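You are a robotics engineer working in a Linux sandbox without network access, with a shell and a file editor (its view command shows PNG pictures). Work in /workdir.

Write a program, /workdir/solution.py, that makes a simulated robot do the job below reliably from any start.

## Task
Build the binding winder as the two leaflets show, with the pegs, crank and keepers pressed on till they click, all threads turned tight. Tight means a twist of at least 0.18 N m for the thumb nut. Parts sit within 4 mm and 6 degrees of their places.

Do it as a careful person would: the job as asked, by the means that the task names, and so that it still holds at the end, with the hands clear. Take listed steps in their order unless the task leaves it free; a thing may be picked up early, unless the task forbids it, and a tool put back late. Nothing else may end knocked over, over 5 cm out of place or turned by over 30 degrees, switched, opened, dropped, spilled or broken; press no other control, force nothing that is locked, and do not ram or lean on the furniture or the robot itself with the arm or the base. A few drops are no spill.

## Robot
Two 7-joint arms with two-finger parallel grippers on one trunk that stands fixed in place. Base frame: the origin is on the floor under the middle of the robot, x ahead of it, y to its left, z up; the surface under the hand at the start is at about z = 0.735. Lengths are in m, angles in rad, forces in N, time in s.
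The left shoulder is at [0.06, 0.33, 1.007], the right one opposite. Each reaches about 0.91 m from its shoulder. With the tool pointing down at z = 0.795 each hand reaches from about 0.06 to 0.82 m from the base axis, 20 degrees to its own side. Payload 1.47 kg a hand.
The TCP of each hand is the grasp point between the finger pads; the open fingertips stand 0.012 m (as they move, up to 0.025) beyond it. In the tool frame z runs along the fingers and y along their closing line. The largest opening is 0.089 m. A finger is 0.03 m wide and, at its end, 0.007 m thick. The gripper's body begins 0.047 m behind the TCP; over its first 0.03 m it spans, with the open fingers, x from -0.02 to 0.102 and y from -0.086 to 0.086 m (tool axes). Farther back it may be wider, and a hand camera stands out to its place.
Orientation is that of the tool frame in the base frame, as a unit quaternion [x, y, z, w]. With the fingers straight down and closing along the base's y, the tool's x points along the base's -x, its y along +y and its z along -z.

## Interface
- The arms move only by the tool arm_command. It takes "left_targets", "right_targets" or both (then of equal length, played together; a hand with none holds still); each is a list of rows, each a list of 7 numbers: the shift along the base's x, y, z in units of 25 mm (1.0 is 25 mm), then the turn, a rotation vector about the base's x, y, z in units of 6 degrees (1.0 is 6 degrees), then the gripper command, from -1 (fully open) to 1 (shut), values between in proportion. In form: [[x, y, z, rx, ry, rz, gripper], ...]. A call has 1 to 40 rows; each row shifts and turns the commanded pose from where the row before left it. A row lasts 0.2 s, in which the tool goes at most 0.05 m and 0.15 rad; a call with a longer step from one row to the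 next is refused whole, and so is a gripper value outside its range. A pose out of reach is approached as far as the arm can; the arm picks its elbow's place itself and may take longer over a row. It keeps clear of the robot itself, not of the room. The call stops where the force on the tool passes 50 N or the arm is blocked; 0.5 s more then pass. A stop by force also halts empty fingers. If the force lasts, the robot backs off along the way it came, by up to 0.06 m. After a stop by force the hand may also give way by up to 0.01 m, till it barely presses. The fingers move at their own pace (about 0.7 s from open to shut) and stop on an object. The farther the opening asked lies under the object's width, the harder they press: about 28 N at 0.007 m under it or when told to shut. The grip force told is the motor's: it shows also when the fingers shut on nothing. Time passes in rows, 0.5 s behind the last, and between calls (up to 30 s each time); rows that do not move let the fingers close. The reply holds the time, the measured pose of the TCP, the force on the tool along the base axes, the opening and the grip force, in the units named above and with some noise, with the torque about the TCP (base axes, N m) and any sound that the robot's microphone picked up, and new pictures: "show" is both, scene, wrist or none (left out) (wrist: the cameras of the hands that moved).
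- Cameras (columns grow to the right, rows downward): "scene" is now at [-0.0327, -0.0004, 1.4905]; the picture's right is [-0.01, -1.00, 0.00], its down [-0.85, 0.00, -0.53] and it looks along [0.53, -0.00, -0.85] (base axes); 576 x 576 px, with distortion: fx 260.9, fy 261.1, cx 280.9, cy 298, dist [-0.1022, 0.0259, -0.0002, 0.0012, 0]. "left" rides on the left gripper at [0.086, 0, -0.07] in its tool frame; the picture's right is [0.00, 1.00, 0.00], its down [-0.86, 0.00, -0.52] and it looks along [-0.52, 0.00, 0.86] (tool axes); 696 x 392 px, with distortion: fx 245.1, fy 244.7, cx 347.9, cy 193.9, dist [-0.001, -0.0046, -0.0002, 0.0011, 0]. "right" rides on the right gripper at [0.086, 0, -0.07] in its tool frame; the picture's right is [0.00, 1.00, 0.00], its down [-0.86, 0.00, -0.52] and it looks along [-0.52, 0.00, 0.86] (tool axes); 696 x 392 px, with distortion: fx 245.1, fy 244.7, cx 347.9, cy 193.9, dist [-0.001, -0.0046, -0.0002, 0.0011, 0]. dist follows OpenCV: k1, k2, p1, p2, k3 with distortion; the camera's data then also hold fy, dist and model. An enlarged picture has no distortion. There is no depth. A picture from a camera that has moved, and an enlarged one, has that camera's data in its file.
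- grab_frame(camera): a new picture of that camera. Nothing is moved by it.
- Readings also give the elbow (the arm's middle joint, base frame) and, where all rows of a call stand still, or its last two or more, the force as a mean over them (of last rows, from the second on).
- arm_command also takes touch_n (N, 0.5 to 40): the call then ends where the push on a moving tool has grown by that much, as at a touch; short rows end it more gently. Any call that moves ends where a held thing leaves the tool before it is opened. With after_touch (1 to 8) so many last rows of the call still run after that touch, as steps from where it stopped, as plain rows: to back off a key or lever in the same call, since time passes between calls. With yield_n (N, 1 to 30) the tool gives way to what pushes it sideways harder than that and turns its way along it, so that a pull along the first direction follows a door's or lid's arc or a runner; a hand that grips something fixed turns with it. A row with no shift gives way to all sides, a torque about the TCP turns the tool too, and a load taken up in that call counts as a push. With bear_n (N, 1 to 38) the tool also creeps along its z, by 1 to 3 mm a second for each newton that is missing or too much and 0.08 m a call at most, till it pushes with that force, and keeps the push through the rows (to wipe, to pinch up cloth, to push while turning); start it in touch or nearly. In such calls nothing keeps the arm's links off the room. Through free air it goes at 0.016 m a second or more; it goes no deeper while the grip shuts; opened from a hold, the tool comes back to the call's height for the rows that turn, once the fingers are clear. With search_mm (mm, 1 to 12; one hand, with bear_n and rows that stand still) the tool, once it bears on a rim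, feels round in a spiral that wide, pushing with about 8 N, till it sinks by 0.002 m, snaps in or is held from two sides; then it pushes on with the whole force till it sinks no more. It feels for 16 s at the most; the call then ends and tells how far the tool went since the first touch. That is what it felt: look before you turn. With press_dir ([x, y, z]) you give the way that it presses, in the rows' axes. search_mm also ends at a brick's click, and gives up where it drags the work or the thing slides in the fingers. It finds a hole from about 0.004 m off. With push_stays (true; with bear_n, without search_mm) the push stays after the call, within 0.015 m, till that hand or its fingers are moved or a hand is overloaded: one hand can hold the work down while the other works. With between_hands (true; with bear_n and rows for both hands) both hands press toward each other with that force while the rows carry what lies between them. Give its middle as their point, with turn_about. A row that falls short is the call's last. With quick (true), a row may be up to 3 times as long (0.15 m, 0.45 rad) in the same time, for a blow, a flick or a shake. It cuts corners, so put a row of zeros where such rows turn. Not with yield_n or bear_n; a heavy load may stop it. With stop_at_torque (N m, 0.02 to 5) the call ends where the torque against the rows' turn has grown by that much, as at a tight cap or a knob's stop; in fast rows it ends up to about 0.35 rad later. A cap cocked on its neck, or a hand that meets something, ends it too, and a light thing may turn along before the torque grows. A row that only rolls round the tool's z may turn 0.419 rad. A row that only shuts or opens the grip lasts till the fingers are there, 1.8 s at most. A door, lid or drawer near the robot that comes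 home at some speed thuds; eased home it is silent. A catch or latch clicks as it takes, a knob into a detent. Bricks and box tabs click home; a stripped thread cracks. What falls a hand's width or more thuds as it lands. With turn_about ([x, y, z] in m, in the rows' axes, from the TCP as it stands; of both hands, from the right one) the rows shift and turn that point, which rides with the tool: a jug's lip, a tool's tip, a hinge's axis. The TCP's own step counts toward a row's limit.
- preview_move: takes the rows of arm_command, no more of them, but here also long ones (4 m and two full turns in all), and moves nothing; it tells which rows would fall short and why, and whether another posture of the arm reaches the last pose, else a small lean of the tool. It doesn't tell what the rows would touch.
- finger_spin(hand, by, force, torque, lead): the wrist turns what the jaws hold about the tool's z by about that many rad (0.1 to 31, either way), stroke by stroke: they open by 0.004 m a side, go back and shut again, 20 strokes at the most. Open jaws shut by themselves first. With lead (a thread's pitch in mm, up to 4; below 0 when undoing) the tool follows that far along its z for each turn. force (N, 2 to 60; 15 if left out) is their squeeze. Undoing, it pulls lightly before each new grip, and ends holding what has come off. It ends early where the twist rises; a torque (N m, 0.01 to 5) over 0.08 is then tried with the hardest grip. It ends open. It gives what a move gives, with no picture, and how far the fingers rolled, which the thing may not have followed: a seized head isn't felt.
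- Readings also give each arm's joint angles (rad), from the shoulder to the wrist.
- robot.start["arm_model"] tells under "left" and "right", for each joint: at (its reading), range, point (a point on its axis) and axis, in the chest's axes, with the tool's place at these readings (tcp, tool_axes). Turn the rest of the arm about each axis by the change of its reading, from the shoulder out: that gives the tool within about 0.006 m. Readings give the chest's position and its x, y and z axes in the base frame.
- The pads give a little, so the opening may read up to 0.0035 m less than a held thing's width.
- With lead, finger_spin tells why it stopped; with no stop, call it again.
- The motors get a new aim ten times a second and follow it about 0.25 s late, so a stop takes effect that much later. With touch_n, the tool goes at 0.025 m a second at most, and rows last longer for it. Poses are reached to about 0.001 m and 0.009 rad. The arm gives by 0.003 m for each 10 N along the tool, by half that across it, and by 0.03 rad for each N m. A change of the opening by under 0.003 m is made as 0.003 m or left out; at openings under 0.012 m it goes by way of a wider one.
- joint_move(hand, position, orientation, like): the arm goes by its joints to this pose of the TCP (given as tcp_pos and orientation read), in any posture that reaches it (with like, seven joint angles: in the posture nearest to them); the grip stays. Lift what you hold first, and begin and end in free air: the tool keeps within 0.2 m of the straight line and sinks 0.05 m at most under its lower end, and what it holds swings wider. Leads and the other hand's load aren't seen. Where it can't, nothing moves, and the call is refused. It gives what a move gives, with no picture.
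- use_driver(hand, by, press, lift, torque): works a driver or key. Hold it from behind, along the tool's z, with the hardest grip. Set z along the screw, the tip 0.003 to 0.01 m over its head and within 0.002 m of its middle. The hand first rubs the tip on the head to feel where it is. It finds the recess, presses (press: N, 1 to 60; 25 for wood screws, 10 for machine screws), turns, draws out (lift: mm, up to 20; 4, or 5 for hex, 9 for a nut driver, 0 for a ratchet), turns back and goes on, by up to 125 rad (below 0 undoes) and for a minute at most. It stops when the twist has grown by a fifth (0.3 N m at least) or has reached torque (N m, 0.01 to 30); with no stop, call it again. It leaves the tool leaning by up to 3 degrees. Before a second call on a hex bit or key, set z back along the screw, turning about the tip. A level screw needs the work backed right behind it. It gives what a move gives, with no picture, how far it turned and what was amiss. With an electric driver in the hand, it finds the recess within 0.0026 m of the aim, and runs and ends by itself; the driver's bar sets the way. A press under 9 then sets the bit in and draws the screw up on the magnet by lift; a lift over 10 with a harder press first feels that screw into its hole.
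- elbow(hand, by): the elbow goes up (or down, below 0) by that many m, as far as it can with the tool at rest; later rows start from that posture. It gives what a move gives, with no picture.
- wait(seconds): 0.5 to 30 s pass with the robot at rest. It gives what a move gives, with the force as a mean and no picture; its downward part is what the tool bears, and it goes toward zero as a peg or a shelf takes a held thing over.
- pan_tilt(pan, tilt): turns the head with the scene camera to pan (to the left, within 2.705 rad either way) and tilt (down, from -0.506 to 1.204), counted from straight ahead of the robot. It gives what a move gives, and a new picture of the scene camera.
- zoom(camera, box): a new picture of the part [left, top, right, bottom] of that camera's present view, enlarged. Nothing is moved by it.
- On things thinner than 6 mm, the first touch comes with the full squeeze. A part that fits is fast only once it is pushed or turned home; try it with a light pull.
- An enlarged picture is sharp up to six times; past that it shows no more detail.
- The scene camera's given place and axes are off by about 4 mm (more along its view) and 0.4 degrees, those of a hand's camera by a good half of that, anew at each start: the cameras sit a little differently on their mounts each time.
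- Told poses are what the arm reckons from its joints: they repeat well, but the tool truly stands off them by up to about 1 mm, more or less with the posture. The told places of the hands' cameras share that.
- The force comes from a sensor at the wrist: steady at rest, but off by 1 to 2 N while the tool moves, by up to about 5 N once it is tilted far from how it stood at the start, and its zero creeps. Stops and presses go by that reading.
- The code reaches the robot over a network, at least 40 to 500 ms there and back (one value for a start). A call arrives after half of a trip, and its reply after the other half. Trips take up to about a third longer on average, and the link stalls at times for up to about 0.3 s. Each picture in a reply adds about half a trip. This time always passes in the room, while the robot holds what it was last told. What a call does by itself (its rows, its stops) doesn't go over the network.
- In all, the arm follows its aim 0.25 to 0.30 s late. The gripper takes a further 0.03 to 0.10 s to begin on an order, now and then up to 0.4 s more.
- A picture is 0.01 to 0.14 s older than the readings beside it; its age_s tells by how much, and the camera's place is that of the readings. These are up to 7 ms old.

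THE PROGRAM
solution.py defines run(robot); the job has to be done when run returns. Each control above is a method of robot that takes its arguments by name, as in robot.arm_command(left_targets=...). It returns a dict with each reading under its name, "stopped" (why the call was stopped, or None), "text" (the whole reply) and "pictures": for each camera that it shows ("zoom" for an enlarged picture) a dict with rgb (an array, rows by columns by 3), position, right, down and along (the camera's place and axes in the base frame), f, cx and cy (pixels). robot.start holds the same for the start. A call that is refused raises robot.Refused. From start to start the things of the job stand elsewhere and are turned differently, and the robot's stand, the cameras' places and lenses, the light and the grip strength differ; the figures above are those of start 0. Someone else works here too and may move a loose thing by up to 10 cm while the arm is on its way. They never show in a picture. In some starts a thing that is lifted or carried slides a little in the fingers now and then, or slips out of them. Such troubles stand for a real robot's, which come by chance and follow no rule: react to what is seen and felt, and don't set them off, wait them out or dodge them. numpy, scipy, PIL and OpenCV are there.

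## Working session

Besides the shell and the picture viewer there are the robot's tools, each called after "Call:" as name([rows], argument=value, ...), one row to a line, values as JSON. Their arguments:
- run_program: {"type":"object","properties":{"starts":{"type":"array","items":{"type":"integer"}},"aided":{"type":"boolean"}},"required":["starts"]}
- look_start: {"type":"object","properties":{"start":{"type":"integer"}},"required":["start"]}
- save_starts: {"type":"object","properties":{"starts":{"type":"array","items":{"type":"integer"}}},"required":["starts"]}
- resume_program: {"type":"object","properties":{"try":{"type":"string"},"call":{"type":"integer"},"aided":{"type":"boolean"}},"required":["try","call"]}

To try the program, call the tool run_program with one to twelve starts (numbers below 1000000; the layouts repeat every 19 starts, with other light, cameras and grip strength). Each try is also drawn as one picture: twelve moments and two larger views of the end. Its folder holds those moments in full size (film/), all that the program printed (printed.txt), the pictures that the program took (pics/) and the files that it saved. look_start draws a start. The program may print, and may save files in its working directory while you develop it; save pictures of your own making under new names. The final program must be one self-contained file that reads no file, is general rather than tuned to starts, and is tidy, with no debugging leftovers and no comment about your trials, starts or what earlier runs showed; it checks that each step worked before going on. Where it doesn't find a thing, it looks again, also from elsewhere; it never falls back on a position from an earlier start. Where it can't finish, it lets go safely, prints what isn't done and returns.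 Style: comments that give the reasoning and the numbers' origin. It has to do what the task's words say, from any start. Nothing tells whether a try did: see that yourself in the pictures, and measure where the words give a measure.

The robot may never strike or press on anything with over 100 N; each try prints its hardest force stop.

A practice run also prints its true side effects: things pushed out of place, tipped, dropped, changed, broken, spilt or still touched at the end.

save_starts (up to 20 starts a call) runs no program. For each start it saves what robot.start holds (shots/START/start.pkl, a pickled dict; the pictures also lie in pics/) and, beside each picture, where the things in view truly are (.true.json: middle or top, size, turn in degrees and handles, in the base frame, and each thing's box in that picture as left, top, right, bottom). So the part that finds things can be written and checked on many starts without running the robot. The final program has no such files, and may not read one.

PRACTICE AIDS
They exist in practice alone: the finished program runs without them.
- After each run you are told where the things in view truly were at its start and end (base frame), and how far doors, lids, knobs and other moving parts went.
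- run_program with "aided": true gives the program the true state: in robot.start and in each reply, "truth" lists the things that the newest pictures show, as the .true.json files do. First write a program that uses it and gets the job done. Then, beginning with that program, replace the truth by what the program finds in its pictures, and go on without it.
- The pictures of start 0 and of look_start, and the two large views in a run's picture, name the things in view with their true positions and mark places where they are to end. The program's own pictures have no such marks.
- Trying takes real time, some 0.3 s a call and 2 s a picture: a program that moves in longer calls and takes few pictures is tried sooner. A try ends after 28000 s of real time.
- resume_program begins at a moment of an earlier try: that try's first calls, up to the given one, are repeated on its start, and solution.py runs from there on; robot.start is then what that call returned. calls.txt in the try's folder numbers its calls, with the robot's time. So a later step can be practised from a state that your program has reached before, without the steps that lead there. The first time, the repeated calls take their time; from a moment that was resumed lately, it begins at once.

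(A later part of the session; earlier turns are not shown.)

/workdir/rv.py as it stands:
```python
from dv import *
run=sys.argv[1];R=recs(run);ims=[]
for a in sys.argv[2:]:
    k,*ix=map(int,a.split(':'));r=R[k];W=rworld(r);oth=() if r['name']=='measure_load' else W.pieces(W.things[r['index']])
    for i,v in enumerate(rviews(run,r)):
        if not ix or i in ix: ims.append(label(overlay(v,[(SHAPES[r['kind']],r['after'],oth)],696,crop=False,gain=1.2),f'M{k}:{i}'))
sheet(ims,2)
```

Call:
run_program(starts=[56,57,58,59,60,64,69,70], aided=true)

```text
start 56: the program ran to its end; ended at 1203 s after 729 calls; force stops 0; side effects: none; picture: runs/023_start56/film.png
truly, at the start (base frame, m): winder base middle [0.432, 0.131, 0.755], turned -85.0 degrees; forked upright middle [0.475, 0.501, 0.79], turned -114.0 degrees; forked upright middle [0.654, 0.312, 0.79], turned 118.0 degrees; reel axle middle [0.629, 0.182, 0.811], turned 178.0 degrees; binding roll middle [0.4, -0.032, 0.76], turned -105.0 degrees; reel disc middle [0.433, -0.187, 0.75], turned 91.0 degrees; fork keeper middle [0.405, 0.443, 0.754], turned 87.0 degrees; guide peg middle [0.366, -0.09, 0.751], turned 16.0 degrees; fork keeper middle [0.497, 0.456, 0.754], turned 89.0 degrees; guide peg middle [0.529, -0.195, 0.751], turned 90.0 degrees; thumb nut middle [0.517, 0.264, 0.75], turned 11.0 degrees; red crank middle [0.391, 0.492, 0.753], turned -46.0 degrees; spindle rest block middle [0.583, -0.094, 0.757], turned -89.0 degrees; winder project board middle [0.504, 0.145, 0.739], turned -89.0 degrees
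truly, at the end (base frame, m): winder base middle [0.432, 0.134, 0.755], turned -85.0 degrees; forked upright middle [0.453, 0.181, 0.796], turned 96.0 degrees; forked upright middle [0.461, 0.091, 0.796], turned 95.0 degrees; reel axle middle [0.457, 0.13, 0.825], turned 6.0 degrees; binding roll middle [0.456, 0.144, 0.825], turned -174.0 degrees; reel disc middle [0.459, 0.121, 0.825], turned -174.0 degrees; fork keeper middle [0.453, 0.181, 0.843], turned -84.0 degrees; guide peg middle [0.378, 0.151, 0.782], turned -98.0 degrees; fork keeper middle [0.461, 0.091, 0.843], turned -85.0 degrees; guide peg middle [0.382, 0.107, 0.781], turned -125.0 degrees; thumb nut middle [0.459, 0.109, 0.825], turned 6.0 degrees; red crank middle [0.463, 0.058, 0.807], turned -175.0 degrees
Trying again: the fingers did not close on the disc as meant
The binding winder is built.

start 57: the program ran to its end; ended at 1285 s after 727 calls; force stops 0; side effects: none; picture: runs/023_start57/film.png
truly, at the start (base frame, m): winder base middle [0.428, -0.008, 0.755], turned -89.0 degrees; forked upright middle [0.433, 0.302, 0.79], turned 48.0 degrees; forked upright middle [0.366, 0.176, 0.79], turned 169.0 degrees; reel axle middle [0.588, -0.231, 0.811], turned -82.0 degrees; binding roll middle [0.31, -0.2, 0.76], turned 142.0 degrees; reel disc middle [0.375, -0.38, 0.75], turned 143.0 degrees; fork keeper middle [0.56, 0.011, 0.754], turned -176.0 degrees; guide peg middle [0.596, 0.158, 0.75], turned -131.0 degrees; fork keeper middle [0.283, 0.298, 0.754], turned -27.0 degrees; guide peg middle [0.464, -0.333, 0.751], turned -25.0 degrees; thumb nut middle [0.477, 0.435, 0.741], turned -158.0 degrees; red crank middle [0.527, 0.196, 0.753],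 turned -135.0 degrees; spindle rest block middle [0.517, -0.246, 0.757], turned -89.0 degrees; winder project board middle [0.438, -0.008, 0.739], turned -89.0 degrees; leaflet middle [0.767, 0.128, 0.868], turned -84.0 degrees; reel leaflet middle [0.791, -0.398, 0.855], turned -91.0 degrees
truly, at the end (base frame, m): winder base middle [0.429, -0.021, 0.755], turned -90.0 degrees; forked upright middle [0.455, 0.024, 0.796], turned -90.0 degrees; forked upright middle [0.454, -0.067, 0.796], turned 90.0 degrees; reel axle middle [0.454, -0.028, 0.825], turned 0.0 degrees; binding roll middle [0.454, -0.014, 0.825], turned 0.0 degrees; reel disc middle [0.454, -0.037, 0.825], turned 0.0 degrees; fork keeper middle [0.455, 0.024, 0.843], turned 90.0 degrees; guide peg middle [0.378, 0.001, 0.782], turned 49.0 degrees; fork keeper middle [0.454, -0.067, 0.843], turned 89.0 degrees; guide peg middle [0.377, -0.043, 0.782], turned -74.0 degrees; thumb nut middle [0.454, -0.049, 0.825], turned 0.0 degrees; red crank middle [0.457, -0.1, 0.807], turned 0.0 degrees
Trying again: the fingers did not close on the keeper as meant
The binding winder is built.

start 58: the program ran to its end; ended at 1307 s after 727 calls; force stops 0; side effects: none; picture: runs/023_start58/film.png
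truly, at the start (base frame, m): winder base middle [0.661, -0.019, 0.755], turned -2.0 degrees; forked upright middle [0.746, 0.152, 0.75], turned -172.0 degrees; forked upright middle [0.38, 0.248, 0.79], turned 73.0 degrees; reel axle middle [0.417, -0.056, 0.811], turned 60.0 degrees; binding roll middle [0.46, -0.21, 0.76], turned -125.0 degrees; reel disc middle [0.42, -0.36, 0.75], turned 134.0 degrees; fork keeper middle [0.464, 0.229, 0.754], turned 41.0 degrees; guide peg middle [0.535, -0.132, 0.751], turned 164.0 degrees; fork keeper middle [0.403, 0.307, 0.754], turned -131.0 degrees; guide peg middle [0.67, -0.401, 0.742], turned -89.0 degrees; thumb nut middle [0.396, 0.1, 0.75], turned -42.0 degrees; red crank middle [0.684, 0.323, 0.753], turned -162.0 degrees; winder project board middle [0.53, 0.0, 0.739], turned -90.0 degrees; spindle rest block middle [0.605, -0.24, 0.757], turned -90.0 degrees
truly, at the end (base frame, m): winder base middle [0.662, -0.019, 0.755], turned -3.0 degrees; forked upright middle [0.708, 0.004, 0.796], turned 177.0 degrees; forked upright middle [0.618, 0.008, 0.796], turned 177.0 degrees; reel axle middle [0.669, 0.005, 0.825], turned -92.0 degrees; binding roll middle [0.655, 0.005, 0.825], turned 88.0 degrees; reel disc middle [0.678, 0.004, 0.825], turned 88.0 degrees; fork keeper middle [0.708, 0.004, 0.843], turned -3.0 degrees; guide peg middle [0.637, -0.07, 0.782], turned 177.0 degrees; fork keeper middle [0.618, 0.008, 0.843], turned -3.0 degrees; guide peg middle [0.681, -0.072, 0.782], turned -127.0 degrees; thumb nut middle [0.69, 0.004, 0.825], turned -92.0 degrees; red crank middle [0.741, 0.006, 0.807], turned 88.0 degrees
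The binding winder is built.

start 59: the program ran to its end; ended at 3199 s after 1391 calls; force stops 1, the hardest at 50 N; side effects: none; picture: runs/023_start59/film.png
truly, at the start (base frame, m): winder base middle [0.346, 0.092, 0.755], turned -3.0 degrees; forked upright middle [0.552, 0.175, 0.79], turned -68.0 degrees; forked upright middle [0.383, -0.019, 0.79], turned -117.0 degrees; reel axle middle [0.596, -0.071, 0.811], turned -165.0 degrees; binding roll middle [0.286, -0.039, 0.76], turned 124.0 degrees; reel disc middle [0.371, -0.317, 0.75], turned -126.0 degrees; fork keeper middle [0.358, 0.427, 0.754], turned -4.0 degrees; guide peg middle [0.509, -0.369, 0.742], turned 122.0 degrees; fork keeper middle [0.529, 0.08, 0.754], turned 162.0 degrees; guide peg middle [0.355, -0.134, 0.751], turned 161.0 degrees; thumb nut middle [0.508, 0.241, 0.75], turned -58.0 degrees; red crank middle [0.601, 0.248, 0.748], turned -111.0 degrees; spindle rest block middle [0.505, -0.19, 0.757], turned -90.0 degrees; winder project board middle [0.43, 0.05, 0.739], turned -90.0 degrees
truly, at the end (base frame, m): winder base middle [0.347, 0.092, 0.755], turned -3.0 degrees; forked upright middle [0.393, 0.114, 0.796], turned 177.0 degrees; forked upright middle [0.304, 0.119, 0.796], turned -3.0 degrees; reel axle middle [0.355, 0.116, 0.825], turned -94.0 degrees; binding roll middle [0.341, 0.117, 0.824], turned -94.0 degrees; reel disc middle [0.364, 0.116, 0.825], turned -94.0 degrees; fork keeper middle [0.358, 0.427, 0.754], turned -4.0 degrees; guide peg middle [0.322, 0.041, 0.782], turned 11.0 degrees; fork keeper middle [0.529, 0.08, 0.754], turned 162.0 degrees; guide peg middle [0.366, 0.039, 0.782], turned -24.0 degrees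; thumb nut middle [0.376, 0.115, 0.825], turned 86.0 degrees; red crank middle [0.427, 0.112, 0.807], turned 86.0 degrees
Trying again: the fingers did not close on the nut as meant
Trying again: the peg is not in its place
Trying again: the reel did not stay in its place
Trying again: no reel is to be seen
Trying again: no reel is to be seen
Trying again: no reel is to be seen
Trying again: no reel is to be seen
Trying again: no reel is to be seen
Trying again: no reel is to be seen
Trying again: no reel is to be seen
Trying again: no reel is to be seen
Trying again: no reel is to be seen
Trying again: no reel is to be seen
Stopped: the reel could not be put in its place. Not done: lay the reel into the forks, press the first keeper on, press the second keeper on.

start 60: the program ran to its end; ended at 1248 s after 731 calls; force stops 0; side effects: none; picture: runs/023_start60/film.png
truly, at the start (base frame, m): winder base middle [0.497, 0.069, 0.755], turned 39.0 degrees; forked upright middle [0.224, 0.169, 0.79], turned 166.0 degrees; forked upright middle [0.309, 0.45, 0.781], turned 115.0 degrees; reel axle middle [0.524, -0.136, 0.811], turned 162.0 degrees; binding roll middle [0.33, -0.074, 0.76], turned 71.0 degrees; reel disc middle [0.281, -0.213, 0.75], turned -69.0 degrees; fork keeper middle [0.257, 0.255, 0.754], turned 178.0 degrees; guide peg middle [0.255, 0.089, 0.751], turned -43.0 degrees; fork keeper middle [0.348, 0.006, 0.754], turned -164.0 degrees; guide peg middle [0.409, -0.07, 0.751], turned 159.0 degrees; thumb nut middle [0.331, 0.082, 0.75], turned -86.0 degrees; red crank middle [0.555, 0.376, 0.751], turned 165.0 degrees; spindle rest block middle [0.455, -0.19, 0.757], turned -90.0 degrees; winder project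 board middle [0.38, 0.05, 0.739], turned -90.0 degrees
truly, at the end (base frame, m): winder base middle [0.497, 0.069, 0.755], turned 39.0 degrees; forked upright middle [0.515, 0.117, 0.796], turned 39.0 degrees; forked upright middle [0.446, 0.06, 0.796], turned 39.0 degrees; reel axle middle [0.487, 0.093, 0.825], turned 130.0 degrees; binding roll middle [0.476, 0.084, 0.825], turned 130.0 degrees; reel disc middle [0.494, 0.098, 0.825], turned 130.0 degrees; fork keeper middle [0.515, 0.117, 0.843], turned 39.0 degrees; guide peg middle [0.513, 0.015, 0.782], turned -116.0 degrees; fork keeper middle [0.446, 0.06, 0.843], turned -139.0 degrees; guide peg middle [0.546, 0.043, 0.782], turned 48.0 degrees; thumb nut middle [0.503, 0.106, 0.825], turned 130.0 degrees; red crank middle [0.541, 0.141, 0.807], turned 130.0 degrees
The binding winder is built.

start 64: the program ran to its end; ended at 2018 s after 967 calls; force stops 0; side effects: none; picture: runs/023_start64/film.png
truly, at the start (base frame, m): winder base middle [0.638, 0.052, 0.755], turned 165.0 degrees; forked upright middle [0.754, 0.259, 0.745], turned -39.0 degrees; forked upright middle [0.541, 0.416, 0.781], turned -102.0 degrees; reel axle middle [0.661, -0.237, 0.811], turned -103.0 degrees; binding roll middle [0.504, -0.413, 0.751], turned -132.0 degrees; reel disc middle [0.4, -0.159, 0.75], turned -113.0 degrees; fork keeper middle [0.417, -0.058, 0.754], turned -59.0 degrees; guide peg middle [0.517, -0.251, 0.751], turned -74.0 degrees; fork keeper middle [0.575, 0.202, 0.754], turned 42.0 degrees; guide peg middle [0.694, -0.34, 0.751], turned -107.0 degrees; thumb nut middle [0.405, 0.169, 0.75], turned -150.0 degrees; red crank middle [0.437, 0.308, 0.753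], turned -5.0 degrees; winder project board middle [0.534, 0.009, 0.739], turned -89.0 degrees; spindle rest block middle [0.613, -0.23, 0.757], turned -89.0 degrees
truly, at the end (base frame, m): winder base middle [0.674, 0.089, 0.755], turned 159.0 degrees; forked upright middle [0.623, 0.082, 0.796], turned -21.0 degrees; forked upright middle [0.707, 0.049, 0.796], turned 159.0 degrees; reel axle middle [0.659, 0.068, 0.825], turned -111.0 degrees; binding roll middle [0.672, 0.063, 0.825], turned 69.0 degrees; reel disc middle [0.652, 0.071, 0.825], turned 68.0 degrees; fork keeper middle [0.707, 0.049, 0.844], turned -20.0 degrees; guide peg middle [0.673, 0.145, 0.782], turned -143.0 degrees; fork keeper middle [0.576, 0.202, 0.754], turned 42.0 degrees; guide peg middle [0.714, 0.129, 0.782], turned 145.0 degrees; thumb nut middle [0.64, 0.076, 0.825], turned -111.0 degrees; red crank middle [0.592, 0.094, 0.807], turned -111.0 degrees
Trying again: the fingers did not close on the nut as meant
Trying again: the peg has slipped
Trying again: the left hand falls short of its aim
Trying again: the peg stuck 8 mm short of its place
Trying again: the peg stuck 7 mm short of its place
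Trying again: the peg stuck 8 mm short of its place
Trying again: no hand gets over the part
Trying again: no hand gets over the part
Trying again: no hand gets over the part
Trying again: no hand gets over the part
Trying again: no hand gets over the part
Stopped: the keeper does not click. Not done: press the first keeper on, press the second keeper on.

start 69: the program ran to its end; ended at 1289 s after 698 calls; force stops 0; side effects: none; picture: runs/023_start69/film.png
truly, at the start (base frame, m): winder base middle [0.404, 0.061, 0.755], turned -109.0 degrees; forked upright middle [0.56, 0.311, 0.79], turned 52.0 degrees; forked upright middle [0.449, 0.308, 0.79], turned -39.0 degrees; reel axle middle [0.581, -0.179, 0.811], turned -156.0 degrees; binding roll middle [0.372, -0.157, 0.76], turned -75.0 degrees; reel disc middle [0.369, -0.303, 0.75], turned 165.0 degrees; fork keeper middle [0.614, 0.379, 0.746], turned 122.0 degrees; guide peg middle [0.421, -0.092, 0.751], turned -48.0 degrees; fork keeper middle [0.293, 0.396, 0.754], turned 28.0 degrees; guide peg middle [0.553, -0.028, 0.751], turned 58.0 degrees; thumb nut middle [0.398, 0.476, 0.741], turned 62.0 degrees; red crank middle [0.602, 0.249, 0.753], turned 102.0 degrees; winder project board middle [0.43, 0.05, 0.739], turned -90.0 degrees; spindle rest block middle [0.505, -0.19, 0.757], turned -90.0 degrees
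truly, at the end (base frame, m): winder base middle [0.405, 0.061, 0.755], turned -109.0 degrees; forked upright middle [0.414, 0.01, 0.796], turned 71.0 degrees; forked upright middle [0.443, 0.095, 0.796], turned -109.0 degrees; reel axle middle [0.426, 0.046, 0.825], turned -19.0 degrees; binding roll middle [0.431, 0.06, 0.825], turned 161.0 degrees; reel disc middle [0.424, 0.038, 0.824], turned 161.0 degrees; fork keeper middle [0.443, 0.095, 0.843], turned -109.0 degrees; guide peg middle [0.363, 0.099, 0.782], turned -125.0 degrees; fork keeper middle [0.414, 0.01, 0.843], turned 71.0 degrees; guide peg middle [0.348, 0.057, 0.782], turned -57.0 degrees; thumb nut middle [0.419, 0.027, 0.825], turned -19.0 degrees; red crank middle [0.405, -0.022, 0.807], turned -19.0 degrees
The binding winder is built.

start 70: the program ran to its end; ended at 1256 s after 756 calls; force stops 1, the hardest at 50 N; side effects: none; picture: runs/023_start70/film.png
truly, at the start (base frame, m): winder base middle [0.496, 0.125, 0.755], turned 135.0 degrees; forked upright middle [0.326, 0.341, 0.79], turned 75.0 degrees; forked upright middle [0.592, 0.307, 0.79], turned 2.0 degrees; reel axle middle [0.499, -0.302, 0.802], turned -5.0 degrees; binding roll middle [0.365, -0.071, 0.76], turned 162.0 degrees; reel disc middle [0.344, -0.226, 0.75], turned 6.0 degrees; fork keeper middle [0.349, 0.539, 0.745], turned 69.0 degrees; guide peg middle [0.628, -0.132, 0.751], turned -56.0 degrees; fork keeper middle [0.39, 0.285, 0.754], turned 95.0 degrees; guide peg middle [0.347, -0.146, 0.751], turned -176.0 degrees; thumb nut middle [0.345, 0.455, 0.75], turned -158.0 degrees; red crank middle [0.472, 0.445, 0.753], turned 148.0 degrees; spindle rest block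 middle [0.555, -0.14, 0.757], turned -90.0 degrees; winder project board middle [0.48, 0.1, 0.739], turned -90.0 degrees; leaflet middle [0.831, 0.212, 0.868], turned -94.0 degrees
truly, at the end (base frame, m): winder base middle [0.496, 0.125, 0.755], turned 136.0 degrees; forked upright middle [0.446, 0.138, 0.796], turned -44.0 degrees; forked upright middle [0.51, 0.075, 0.796], turned 136.0 degrees; reel axle middle [0.474, 0.111, 0.825], turned -134.0 degrees; binding roll middle [0.484, 0.101, 0.825], turned -134.0 degrees; reel disc middle [0.468, 0.117, 0.825], turned -134.0 degrees; fork keeper middle [0.51, 0.075, 0.843], turned 136.0 degrees; guide peg middle [0.516, 0.177, 0.782], turned 105.0 degrees; fork keeper middle [0.446, 0.138, 0.843], turned -44.0 degrees; guide peg middle [0.548, 0.147, 0.782], turned 138.0 degrees; thumb nut middle [0.459, 0.126, 0.825], turned 46.0 degrees; red crank middle [0.421, 0.16, 0.807], turned -134.0 degrees
Trying again: the fingers did not close on the disc as meant
The binding winder is built.
```

```bash
cd /workdir; cat lg.py; for s in 56 57 58 59 60 64 69 70; do echo == $s; grep -h "END real" runs/023_start$s/log.txt; grep -n "PRINT Try" runs/023_start$s/log.txt | head -8 | cut -c1-110; done
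```

```text
import sys,re
# lg.py RUN [from to] [-a] : compact log; without -a plain moves are left out
a=[x for x in sys.argv[1:] if x[0]!='-'];full='-a' in sys.argv;lo,hi=(int(a[1]),int(a[2])) if len(a)>2 else (0,99999);stock='-s' in sys.argv
for l in open(f'runs/{a[0]}/log.txt'):
    m=re.match(r'\s*(\d+)\s+([\d.]+) (.*)',l)
    if not m: print(l.rstrip()[:200]);continue
    n,t,r=int(m[1]),m[2],m[3]
    if not lo<=n<=hi: continue
    if r.startswith('   .'):
        if not full and not re.search('heard|stopped|bear_n|search|since',r): continue
    elif r.startswith('      ') and not stock: continue
    r=r.replace("the force on the tool changed by as much as was asked; the commanded pose now lies on the row's line, as far along as the tool got",'TOUCH').replace('; the commanded pose is now the measured one','')
    r=re.sub(r'\((left|right) hand\)','',r);r=re.sub(r"[{}']|measure_|truth ",'',r);r=re.sub(r'\s+',' ',r).replace('[ ','[').replace(' ]',']')
    r=re.sub(r' Tz -?0\.0\d? ',' ',r) if 'roll' not in r and '-t' not in sys.argv else r
    if '-v' not in sys.argv: r=re.sub(r' turn \[[^\]]*\]| \d+s(?= |$)','',r)
    print(n,r.strip()[:230])
== 56
 729 1203.3 END real 2336
120: 112  196.0 PRINT Trying again: the fingers did not close on the disc as meant
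== 57
 727 1284.7 END real 2462
635: 614 1112.9 PRINT Trying again: the fingers did not close on the keeper as meant
== 58
 727 1306.7 END real 2360
== 59
1391 3198.9 END real 4686
157: 150  302.1 PRINT Trying again: the fingers did not close on the nut as meant
475: 454  900.0 PRINT Trying again: the peg is not in its place
680: 642 1284.3 PRINT Trying again: the reel did not stay in its place
722: 710 1445.4 PRINT Trying again: no reel is to be seen
764: 778 1603.9 PRINT Trying again: no reel is to be seen
806: 846 1766.5 PRINT Trying again: no reel is to be seen
848: 914 1944.2 PRINT Trying again: no reel is to be seen
890: 982 2124.4 PRINT Trying again: no reel is to be seen
== 60
 731 1247.6 END real 2349
== 64
 967 2014.5 END real 3380
154: 147  288.9 PRINT Trying again: the fingers did not close on the nut as meant
386: 368  760.8 PRINT Trying again: the peg has slipped
452: 425  878.8 PRINT Trying again: the left hand falls short of its aim
531: 494 1042.8 PRINT Trying again: the peg stuck 8 mm short of its place
565: 524 1124.5 PRINT Trying again: the peg stuck 7 mm short of its place
599: 554 1204.2 PRINT Trying again: the peg stuck 8 mm short of its place
962: 899 1883.8 PRINT Trying again: no hand gets over the part
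986: 914 1912.8 PRINT Trying again: no hand gets over the part
== 69
 698 1289.1 END real 2402
== 70
 756 1255.7 END real 2354
123: 115  198.0 PRINT Trying again: the fingers did not close on the disc as meant
```

```bash
cd /workdir; python3 lg.py 023_start59 575 645 | cut -c1-200; echo; python3 lg.py 023_start59 135 152 -a | cut -c1-200
```

```text
581 SET_DOWN
585 M91 load reel share 0.62 moved [-0.1 0.4 -0.7] | off [0.4 0.6 -0.8] tilt 88.7/89 yaw -167.4/89.0
591 PLAN M92 reel l w42 tilt1 az180 c0.0 short0 open58 care1 -> l w42 tilt0 az19 c0.1 short0 open58 care1 seat real 2126
591 TAKE reel
597 M93 refind reel True share 0.49 moved [0.2 -0.3 0.] | off [0.3 0.4 0.4] tilt 89.4/89 yaw -173.0/88.0
606 INSERT reel
616 M94 load reel share 0.51 moved [-0.1 0.8 0.3] | off [0.7 -0. 0.1] tilt 89.9/90 yaw 82.1/-94.0
616 M95 flat base share 0.78 moved [0.1 0.1 0.1] | off [0.6 -0.1 -0.1] tilt 0.4/0 yaw -3.0/-3.0
622 . a l 21 touch_n: 4 [340.7 111.7 870.5] F [0.9, -0.2, 0.9] w 40.0 stops so far: 1, the hardest at 50 N stopped in row 21 : TOUCH
626 M96 standing reel False share -0.47 moved [0. 0. 0.] seat off [0.6 0.1 -0.4] | off [0.1 0.1 0.3] tilt 89.8/90 yaw 22.6/-94.0
626 INSPECT reel
631 M97 flat base share 0.80 moved [-0.2 0.1 0.1] | off [0.4 0. -0.1] tilt 0.4/0 yaw -3.0/-3.0
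631 M98 standing reel False share -0.45 moved [0. 0. 0.] seat off [0.6 0.1 -0.4] | off [0.2 -0.1 0.4] tilt 90.0/90 yaw 94.6/-94.0
637 M99 flat base share 0.77 moved [0. -0.5 -0.] | off [0.4 -0.5 -0.1] tilt 0.1/0 yaw -3.0/-3.0
637 M100 standing reel False share -0.50 moved [0. 0. 0.] seat off [0.6 0.1 -0.4] | off [0.3 0.1 0.2] tilt 90.1/90 yaw -109.0/-94.0
642 M101 flat base share 0.82 moved [0.4 0.1 0.2] | off [0.8 -0.3 0.1] tilt 0.7/0 yaw -3.1/-3.0
642 M102 standing reel False share -0.48 moved [0. 0. 0.] seat off [0.6 0.1 -0.4] | off [1.6 0.3 0.3] tilt 90.7/90 yaw -160.6/-94.0
642 PRINT Trying again: the reel did not stay in its place
642 TAKE_STOCK
  File "solution.py", line 2820, in outer
    try: return step(b, *a)
                ~~~~^^^^^^^
  File "solution.py", line 2670, in lay_reel
    self.bring(self.base_seat("reel", pose(np.c_[-UP, EY, EX], np.array([-60, 25, 82]) * MM), 32))
    ~~~~~~~~~~^^^^^^^^^^^^^^^^^^^^^^^^^^^^^^^^^^^^^^^^^^^^^^^^^^^^^^^^^^^^^^^^^^^^^^^^^^^^^^^^^^^^
  File "solution.py", line 2385, in bring
    raise GiveUp(f"the {seat.kind} could not be put in its place")
<run_path>.GiveUp: the reel could not be put in its place


135 . a r 26 touch_n: 4 [503.7 -188.1 848.5] F [0.3, -0.5, 0.5] w 24.0 stopped in row 26 : TOUCH
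136 . a r 2 [503.6 -188.1 848.4] F [0.1, 0.3, 0.0] w 40.4
137 . a r 3 [503.2 -188.3 868.8] F [0.2, 0.0, -0.4] w 40.4
138 . a r 4 [503.4 -188.6 929.] F [0.6, 0.1, -0.3] w 40.4
139 M20 standing disc True share 0.73 moved [1.4 -1. -0.2] seat off [-0.7 -0.3 -0.3] | off [0.5 -0.1 -0.1] tilt 0.9/0 yaw -75.8/-9.0
139 STEP 4 put the thumb nut on real 537
139 PLAN M21 nut l w30 tilt15 az-74 c0.3 short0 open46 care1 -> l w30 tilt16 az-46 c0.5 short0 open46 care1 seat real 540
139 TAKE nut
140 . j r 0 [448.2 -268.2 1072.4] F [0.3, -0.2, -0.2] w 40.4 dq 0.03
141 . j r 0 [330. -310.3 1180.8] F [0.6, 0.0, 0.0] w 40.4 dq 0.01
142 . j l 0 [468.3 315.7 1023.7] F [-0.2, -0.3, 0.2] w 88.8 dq 0.02
143 . j l 0 [502.1 261.4 850.7] F [-0.1, -0.3, 0.3] w 88.8 dq 0.12
144 . a l 2 [502.2 261.1 850.7] F [0.0, -0.4, 0.4] w 45.6
145 M22 refind nut True share 0.73 moved [0. -0.1 -0.] | off [0. 0.3 -0.] tilt 0.3/0 yaw 1.1/-58.0
146 . a l 1 [501.8 262.1 850.9] F [0.1, -0.4, 0.2] w 45.6
147 . a l 4 [504.8 252.5 817.4] F [-0.1, -0.5, 0.3] w 45.6
148 . a l 9 touch_n: 6 [507.4 242.6 777.9] F [0.0, -0.2, 0.2] w 45.6
149 . a l 3 touch_n: 4 [508.5 241.6 773.1] F [-0.7, -0.8, -0.3] w 45.6
150 . a l 1 [508.8 242. 773.4] F [0.0, -0.4, 0.3] w 0.0
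150 PRINT Trying again: the fingers did not close on the nut as meant
151 . a l 7 [503.5 256.8 831.5] F [0.0, -0.6, 0.0] w 0.0
151 TAKE_STOCK
152 . j l 0 [474.4 311.4 1014.6] F [-0.1, -0.5, 0.2] w 0.0 dq 0.03
  File "solution.py", line 2820, in outer
    try: return step(b, *a)
                ~~~~^^^^^^^
  File "solution.py", line 2670, in lay_reel
    self.bring(self.base_seat("reel", pose(np.c_[-UP, EY, EX], np.array([-60, 25, 82]) * MM), 32))
    ~~~~~~~~~~^^^^^^^^^^^^^^^^^^^^^^^^^^^^^^^^^^^^^^^^^^^^^^^^^^^^^^^^^^^^^^^^^^^^^^^^^^^^^^^^^^^^
  File "solution.py", line 2385, in bring
    raise GiveUp(f"the {seat.kind} could not be put in its place")
<run_path>.GiveUp: the reel could not be put in its place
```

```bash
cd /workdir; python3 lg.py 023_start64 335 580 | cut -c1-190
```

```text
336 M48 refind peg True share 0.89 moved [-1.2 1.9 -2.7] | off [0.1 -0.9 -0.] tilt 86.9/87 yaw 50.5/-106.0
336 PLAN M49 peg r w12 tilt18 az20 c1.8 short0 open28 care1 -> r w12 tilt75 az-15 c1.9 short6 open28 care1 seat real 1437
336 TAKE peg
339 M50 refind peg True share 0.89 moved [0.2 -0.2 -0.] | off [0.3 -1.1 -0.] tilt 86.5/87 yaw 49.4/-106.0
348 INSERT peg
360 M51 load peg share 0.87 moved [1.2 -0.2 0.6] | off [-0.4 -1.1 -0.1] tilt 1.4/2 yaw 165.0/165.0
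360 M52 flat base share 0.77 moved [-0.6 -0.3 -0.6] | off [-0. -0.1 -0.5] tilt 0.1/0 yaw 164.5/165.0
366 . a r 16 touch_n: 4 [649.2 103.8 801.] F [4.5, 2.8, 3.2] Tz -0.51 w 10.4 stopped in row 12 : TOUCH
367 . a r 7 touch_n: 7 [649.1 104. 800.] F [4.2, 2.7, 3.6] Tz -0.47 w 10.4 stopped in row 7 : TOUCH
368 . a r 2 bear_n: 10, search_mm: 4 [648. 102.4 792.1] F [3.7, 2.5, 3.4] Tz -0.5 w 0.0 the right tool went since the first touch: [-0.0011, -0.0016, -0.0075] stopped in row 2 : the held thi
368 PRINT Trying again: the peg has slipped
369 TAKE_STOCK
377 M53 refind base True share 0.84 moved [4.5 0.2 0.6] | off [0.5 0.1 0.1] tilt 0.0/0 yaw 163.5/164.0
377 M54 refind block True share 0.77 moved [-0.1 0.1 -0.4]
377 PLAN M55 peg r w12 tilt8 az103 c0.3 short0 open28 care1 -> r w12 tilt8 az113 c0.4 short0 open28 care1 stopover real 1556
377 TAKE peg
380 M56 refind peg True share 0.89 moved [0.8 -0.1 0.1] | off [0.5 -0.5 0.2] tilt 87.8/88 yaw 135.0/-74.0
389 SET_DOWN
393 M57 load peg share 0.95 moved [-0.4 0. -0.2] | off [0.1 -0.1 -0.2] tilt 87.2/88 yaw 117.4/-65.0
396 . a r 12 touch_n: 3 [420.8 63.3 774.] F [-0.2, 0.8, 0.4] w 12.1 stopped in row 12 : TOUCH
399 PLAN M58 peg l w12 tilt15 az37 c0.4 short0 open28 care1 -> l w12 tilt75 az-77 c1.5 short6 open28 care1 seat real 1615
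399 TAKE peg
404 M59 refind peg True share 0.76 moved [1.6 -1.4 0.] | off [0.9 0.1 0.1] tilt 87.8/88 yaw 114.7/-77.0
413 INSERT peg
423 M60 load peg share 0.85 moved [0.4 0.1 -1.] | off [0. 0.3 -0.1] tilt 1.8/2 yaw 103.5/85.0
423 M61 flat base share 0.77 moved [-0. 0.3 -0.4] | off [0.5 0.3 -0.3] tilt 0.4/0 yaw 163.4/164.0
425 PRINT Trying again: the left hand falls short of its aim
426 TAKE_STOCK
434 M62 refind base True share 0.86 moved [8.8 1.4 0.4] | off [0.3 -0.2 0.1] tilt 0.0/0 yaw 159.7/160.0
434 M63 refind block True share 0.77 moved [0.1 -0. -0.]
434 SET_DOWN
437 M64 load peg share 0.85 moved [0.8 -0.1 0.3] | off [-0.3 0.5 1.2] tilt 84.7/85 yaw 16.4/-100.0
440 . a l 14 touch_n: 3 [405.1 273.2 775.3] F [0.0, -0.1, -0.1] w 11.6 stopped in row 14 : TOUCH
443 PLAN M65 peg l w12 tilt8 az68 c0.3 short0 open28 care1 -> l w12 tilt8 az23 c0.3 short0 open28 care1 stopover real 1776
443 TAKE peg
446 M66 refind peg True share 0.80 moved [-0.2 -0.1 0.1] | off [-0.5 -0. 0.1] tilt 87.9/88 yaw 36.8/-114.0
454 SET_DOWN
457 M67 load peg share 0.83 moved [-1.5 0. 1.5] | off [0. 1.9 -1.] tilt 86.0/88 yaw 35.9/-160.0
460 . a l 11 touch_n: 3 [418.5 167.1 773.6] F [-0.4, -0.2, 0.0] w 12.1 stopped in row 11 : TOUCH
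463 PLAN M68 peg l w12 tilt58 az-87 c1.0 short0 open28 care1 -> l w12 tilt30 az-65 c2.0 short6 open28 care1 seat real 1822
463 TAKE peg
467 M69 refind peg True share 0.89 moved [0.2 -1.7 0.2] | off [-0.2 0.1 0.3] tilt 88.3/88 yaw 20.2/-159.0
473 INSERT peg
483 M70 load peg share 0.87 moved [1.1 -0.8 -1.9] | off [-1. 0.8 0.4] tilt 1.4/6 yaw -20.8/144.0
483 M71 flat base share 0.74 moved [0.2 1.1 -0.1] | off [0.5 0.8 -0.] tilt 0.2/0 yaw 159.5/160.0
489 . a l 15 touch_n: 4 [671. 96.7 815.7] F [-0.2, 0.3, 1.0] w 11.6 stopped in row 7 : TOUCH
490 . a l 12 touch_n: 7 [670.9 96.5 815.7] F [-0.5, 0.3, 1.2] w 11.6 stopped in row 6 : TOUCH
491 . a l 2 bear_n: 10, search_mm: 4 [668.5 93.7 812.8] F [0.7, 0.2, 7.9] w 11.6 the left tool went since the first touch: [-0.0024, -0.0029, -0.0026]
492 . a l 10 touch_n: 4 [667.6 94.7 812.9] F [0.1, 0.1, 1.3] w 11.6 stopped in row 4 : TOUCH
493 . a l 10 touch_n: 7 [667.1 95.1 812.9] F [0.5, 0.3, 0.6] w 11.6 stopped in row 5 : TOUCH
494 PRINT Trying again: the peg stuck 8 mm short of its place
495 TAKE_STOCK
503 M72 refind base True share 0.88 moved [13.7 5. 0.] | off [1.2 -0.1 0.] tilt 0.0/0 yaw 153.0/153.0
503 M73 refind block True share 0.77 moved [0. -0. 0.]
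503 INSERT peg
513 M74 load peg share 0.74 moved [-0.7 0. -0.9] | off [-1.8 -0.3 0.8] tilt 2.7/4 yaw 3.2/170.0
513 M75 flat base share 0.76 moved [1.8 -5.2 0.4] | off [0.9 0.6 0.5] tilt 0.2/0 yaw 151.6/152.0
519 . a l 16 touch_n: 4 [695.3 79.6 815.1] F [0.3, 0.0, 0.6] w 11.6 stopped in row 8 : TOUCH
520 . a l 12 touch_n: 7 [696.1 79.5 815.1] F [0.8, 0.2, 1.0] w 11.6 stopped in row 6 : TOUCH
521 . a l 2 bear_n: 10, search_mm: 4 [695.7 73.5 812.1] F [1.3, -0.8, 6.6] w 11.6 the left tool went since the first touch: [0.0004, -0.0057, -0.0032]
522 . a l 9 touch_n: 4 [695.3 73.5 812.] F [0.1, 0.7, 1.0] w 11.6 stopped in row 4 : TOUCH
523 . a l 9 touch_n: 7 [695.5 73.2 811.9] F [0.0, 0.6, 1.1] w 11.6 stopped in row 6 : TOUCH
524 PRINT Trying again: the peg stuck 7 mm short of its place
525 TAKE_STOCK
533 M76 refind base True share 0.88 moved [-4.2 12. -0.5] | off [0.8 -0.3 0.] tilt 0.0/0 yaw 156.5/157.0
533 M77 refind block True share 0.77 moved [0. 0. 0.]
533 INSERT peg
543 M78 load peg share 0.74 moved [-2.8 -0.1 -2.6] | off [-0.5 -0.3 0.4] tilt 0.4/1 yaw 6.4/175.0
543 M79 flat base share 0.76 moved [-0.2 0.5 0.2] | off [0.6 0.2 0.3] tilt 0.1/0 yaw 156.3/157.0
549 . a l 15 touch_n: 4 [683.8 103.6 812.] F [0.5, 0.8, 0.7] w 11.6 stopped in row 7 : TOUCH
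550 . a l 12 touch_n: 7 [683.8 103.6 811.9] F [-0.1, 0.7, 0.9] w 11.6 stopped in row 6 : TOUCH
551 . a l 2 bear_n: 10, search_mm: 4 [683.4 99.5 809.2] F [-2.0, 1.6, 9.1] w 11.6 the left tool went since the first touch: [-0.0007, -0.0039, -0.0025]
552 . a l 10 touch_n: 4 [683.2 99.3 809.3] F [-0.2, 1.5, 1.6] w 11.6 stopped in row 4 : TOUCH
553 . a l 10 touch_n: 7 [682.5 99.7 809.2] F [0.3, 0.5, 0.9] w 11.6 stopped in row 6 : TOUCH
554 PRINT Trying again: the peg stuck 8 mm short of its place
555 TAKE_STOCK
563 M80 refind base True share 0.87 moved [1.9 17.3 -0.2] | off [0.5 -0.6 0.] tilt 0.0/0 yaw 161.5/162.0
563 M81 refind block True share 0.76 moved [0.1 -0. -0.]
563 SET_DOWN
567 M82 load peg share 0.84 moved [0.1 -0. 1.4] | off [0.3 0.1 1.3] tilt 88.5/90 yaw 176.3/-176.0
570 . a l 14 touch_n: 3 [410.5 280.9 773.9] F [0.2, -0.5, 0.7] w 11.6 stopped in row 14 : TOUCH
573 PLAN M83 peg l w12 tilt58 az-87 c0.7 short0 open28 care1 -> l w12 tilt30 az-94 c1.9 short6 open28 care1 seat real 2359
573 TAKE peg
576 M84 refind peg True share 0.90 moved [-1.2 -0. 0.3] | off [0.2 0.8 0.4] tilt 87.4/88 yaw 169.3/-163.0
  File "solution.py", line 2820, in outer
    try: return step(b, *a)
                ~~~~^^^^^^^
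  File "solution.py", line 2673, in fit_keeper
    self.click_home(Seat("keeper", self.world.all("upright")[number], at_mm(0, 0, 83), 9, 2))
    ~~~~~~~~~~~~~~~^^^^^^^^^^^^^^^^^^^^^^^^^^^^^^^^^^^^^^^^^^^^^^^^^^^^^^^^^^^^^^^^^^^^^^^^^^
  File "solution.py", line 2623, in click_home
    raise GiveUp(f"the {seat.kind} does not click")
<run_path>.GiveUp: the keeper does not click
```

```bash
cd /workdir; python3 lg.py 023_start64 280 335 | cut -c1-170 | head -24; python3 lg.py 023_start64 413 425 -a | cut -c1-150 | head -16;  python3 lg.py 023_start64 473 494 -a | cut -c1-130 | head -22; python3 rv.py 023_start64 61:0 71:0 71:2 75:0
```

```text
291 M39 load crank share 0.76 moved [0.1 -0.3 -1.] | off [0.7 -1.1 0.8] tilt 4.9/4 yaw 67.3/67.0
291 M40 flat block share 0.75 moved [1.2 0.6 -0.] | off [2. -0.3 0.] tilt 0.2/0 yaw 89.9/-90.0
291 M41 standing axle+nut True share 0.63 moved [-1. -0.1 0.9] seat off [-2. 0.1 0.7] | off [1.2 -0.8 0.5] tilt 4.9/5 yaw 145.3/-155.0
297 . a l 15 touch_n: 4 [602.5 -207.8 888.6] F [1.2, 0.2, 2.1] w 56.8 stopped in row 8 : TOUCH
298 . a l 11 touch_n: 7 [602.8 -207.5 888.6] F [1.5, 0.2, 2.0] w 56.8 stopped in row 6 : TOUCH
304 . a l 16 touch_n: 4 [604.1 -207.5 887.8] F [1.4, -0.2, 2.0] w 56.8 stopped in row 10 : TOUCH
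309 M42 standing crank True share 0.82 moved [-3.4 0.8 -0.2] seat off [-0.4 -0.4 1.3] | off [0.2 -0.7 1.1] tilt 4.8/4 yaw 68.4/68.0
309 PRESS crank
317 M43 flat block share 0.94 moved [-1.6 -0.9 0.4] | off [0.4 -1.1 0.4] tilt 0.2/0 yaw 90.0/-90.0
317 M44 standing axle+nut True share 0.72 moved [1.7 0.6 -2.2] seat off [-0.3 0.1 -1.6] | off [0.2 -0.8 -1.3] tilt 3.7/4 yaw 148.6/-158.0
317 M45 standing crank True share 0.81 moved [-1.3 1.8 -0.1] seat off [2.1 -0.5 1.9] | off [-0.4 0.8 -0.8] tilt 5.9/4 yaw 68.0/68.0
321 . a r 11 touch_n: 3 [611.6 -227.5 910.9] F [-0.2, 0.9, 0.2] w 0.0 stopped in row 6 : TOUCH
328 . a r 3 [617.7 -237.3 908.5] F [-0.4, 0.7, 21.0] w 0.0 heard: snap
331 M46 standing crank True share 0.80 moved [6.4 -8.9 0.9] seat off [-6.7 3.2 1.3] | off [0.1 -0.1 0.1] tilt 1.8/0 yaw 68.1/68.0
331 STEP 7 press the left peg in real 1419
331 PLAN M47 peg r w12 tilt14 az55 c0.5 short0 open28 care1 -> r w12 tilt75 az-15 c2.3 short6 open28 care1 seat real 1422
331 TAKE peg
  File "solution.py", line 2820, in outer
    try: return step(b, *a)
                ~~~~^^^^^^^
  File "solution.py", line 2673, in fit_keeper
    self.click_home(Seat("keeper", self.world.all("upright")[number], at_mm(0, 0, 83), 9, 2))
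    ~~~~~~~~~~~~~~~^^^^^^^^^^^^^^^^^^^^^^^^^^^^^^^^^^^^^^^^^^^^^^^^^^^^^^^^^^^^^^^^^^^^^^^^^^
  File "solution.py", line 2623, in click_home
413 . a l 6 [417. 60.8 834.8] F [0.0, 0.2, -0.5] w 11.6
413 INSERT peg
414 . j l 0 [673.7 119.2 1008.5] F [0.3, -1.3, 0.6] w 11.6 dq 0.01
415 . j l 0 [674.7 116.4 857.3] F [-0.1, 0.9, 15.3] w 11.6 dq 0.02
416 . a l 5 [714.1 182.1 857.7] F [0.5, -1.1, -0.1] w 11.6
420 . a l 6 [613. 130.5 867.6] F [0.2, -0.8, 0.0] w 11.6
423 M60 load peg share 0.85 moved [0.4 0.1 -1.] | off [0. 0.3 -0.1] tilt 1.8/2 yaw 103.5/85.0
423 M61 flat base share 0.77 moved [-0. 0.3 -0.4] | off [0.5 0.3 -0.3] tilt 0.4/0 yaw 163.4/164.0
424 . a l 3 [673.1 118.4 847.5] F [-0.7, -1.2, 0.0] w 11.6
425 . a l 4 [677. 118.6 835.3] F [-9.8, 7.0, 39.1] Tz -0.12 w 12.1
425 PRINT Trying again: the left hand falls short of its aim
  File "solution.py", line 2820, in outer
    try: return step(b, *a)
                ~~~~^^^^^^^
  File "solution.py", line 2673, in fit_keeper
    self.click_home(Seat("keeper", self.world.all("upright")[number], at_mm(0, 0, 83), 9, 2))
473 . a l 5 [422.3 182.4 832.3] F [0.1, -0.5, -0.2] w 11.6
473 INSERT peg
474 . j l 0 [670.1 101. 1017.2] F [0.0, 0.2, -0.6] w 11.6 dq 0.01
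475 . j l 0 [672.6 100.5 866.] F [0.1, 1.8, 9.6] w 11.6 dq 0.03
476 . a l 3 [701.6 126.6 868.8] F [-0.1, 0.7, -0.7] w 11.6
480 . a l 6 [610.8 85.3 877.1] F [-0.1, 0.3, -0.1] w 11.6
483 M70 load peg share 0.87 moved [1.1 -0.8 -1.9] | off [-1. 0.8 0.4] tilt 1.4/6 yaw -20.8/144.0
483 M71 flat base share 0.74 moved [0.2 1.1 -0.1] | off [0.5 0.8 -0.] tilt 0.2/0 yaw 159.5/160.0
484 . a l 3 [670.2 95.9 855.3] F [-1.8, 0.0, 0.4] w 11.6
485 . a l 4 [670.3 98.1 820.4] F [0.1, 0.4, -0.2] w 11.6
486 . a l 2 [671. 96.7 820.2] F [-0.5, 0.4, 0.0] w 11.6
487 . a l 2 [670.9 97.7 819.9] F [-0.2, 0.2, -0.2] w 11.6
488 . a l 2 [670.9 97.8 819.9] F [-0.1, 0.4, -0.1] w 11.6
489 . a l 15 touch_n: 4 [671. 96.7 815.7] F [-0.2, 0.3, 1.0] w 11.6 stopped in row 7 : TOUCH
490 . a l 12 touch_n: 7 [670.9 96.5 815.7] F [-0.5, 0.3, 1.2] w 11.6 stopped in row 6 : TOUCH
491 . a l 2 bear_n: 10, search_mm: 4 [668.5 93.7 812.8] F [0.7, 0.2, 7.9] w 11.6 the left tool went since the first touch: [-0.002
492 . a l 10 touch_n: 4 [667.6 94.7 812.9] F [0.1, 0.1, 1.3] w 11.6 stopped in row 4 : TOUCH
493 . a l 10 touch_n: 7 [667.1 95.1 812.9] F [0.5, 0.3, 0.6] w 11.6 stopped in row 5 : TOUCH
494 . a l 3 [666.5 95.4 834.6] F [0.1, 0.7, -0.2] w 11.6
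494 PRINT Trying again: the peg stuck 8 mm short of its place
  File "solution.py", line 2820, in outer
    try: return step(b, *a)
```

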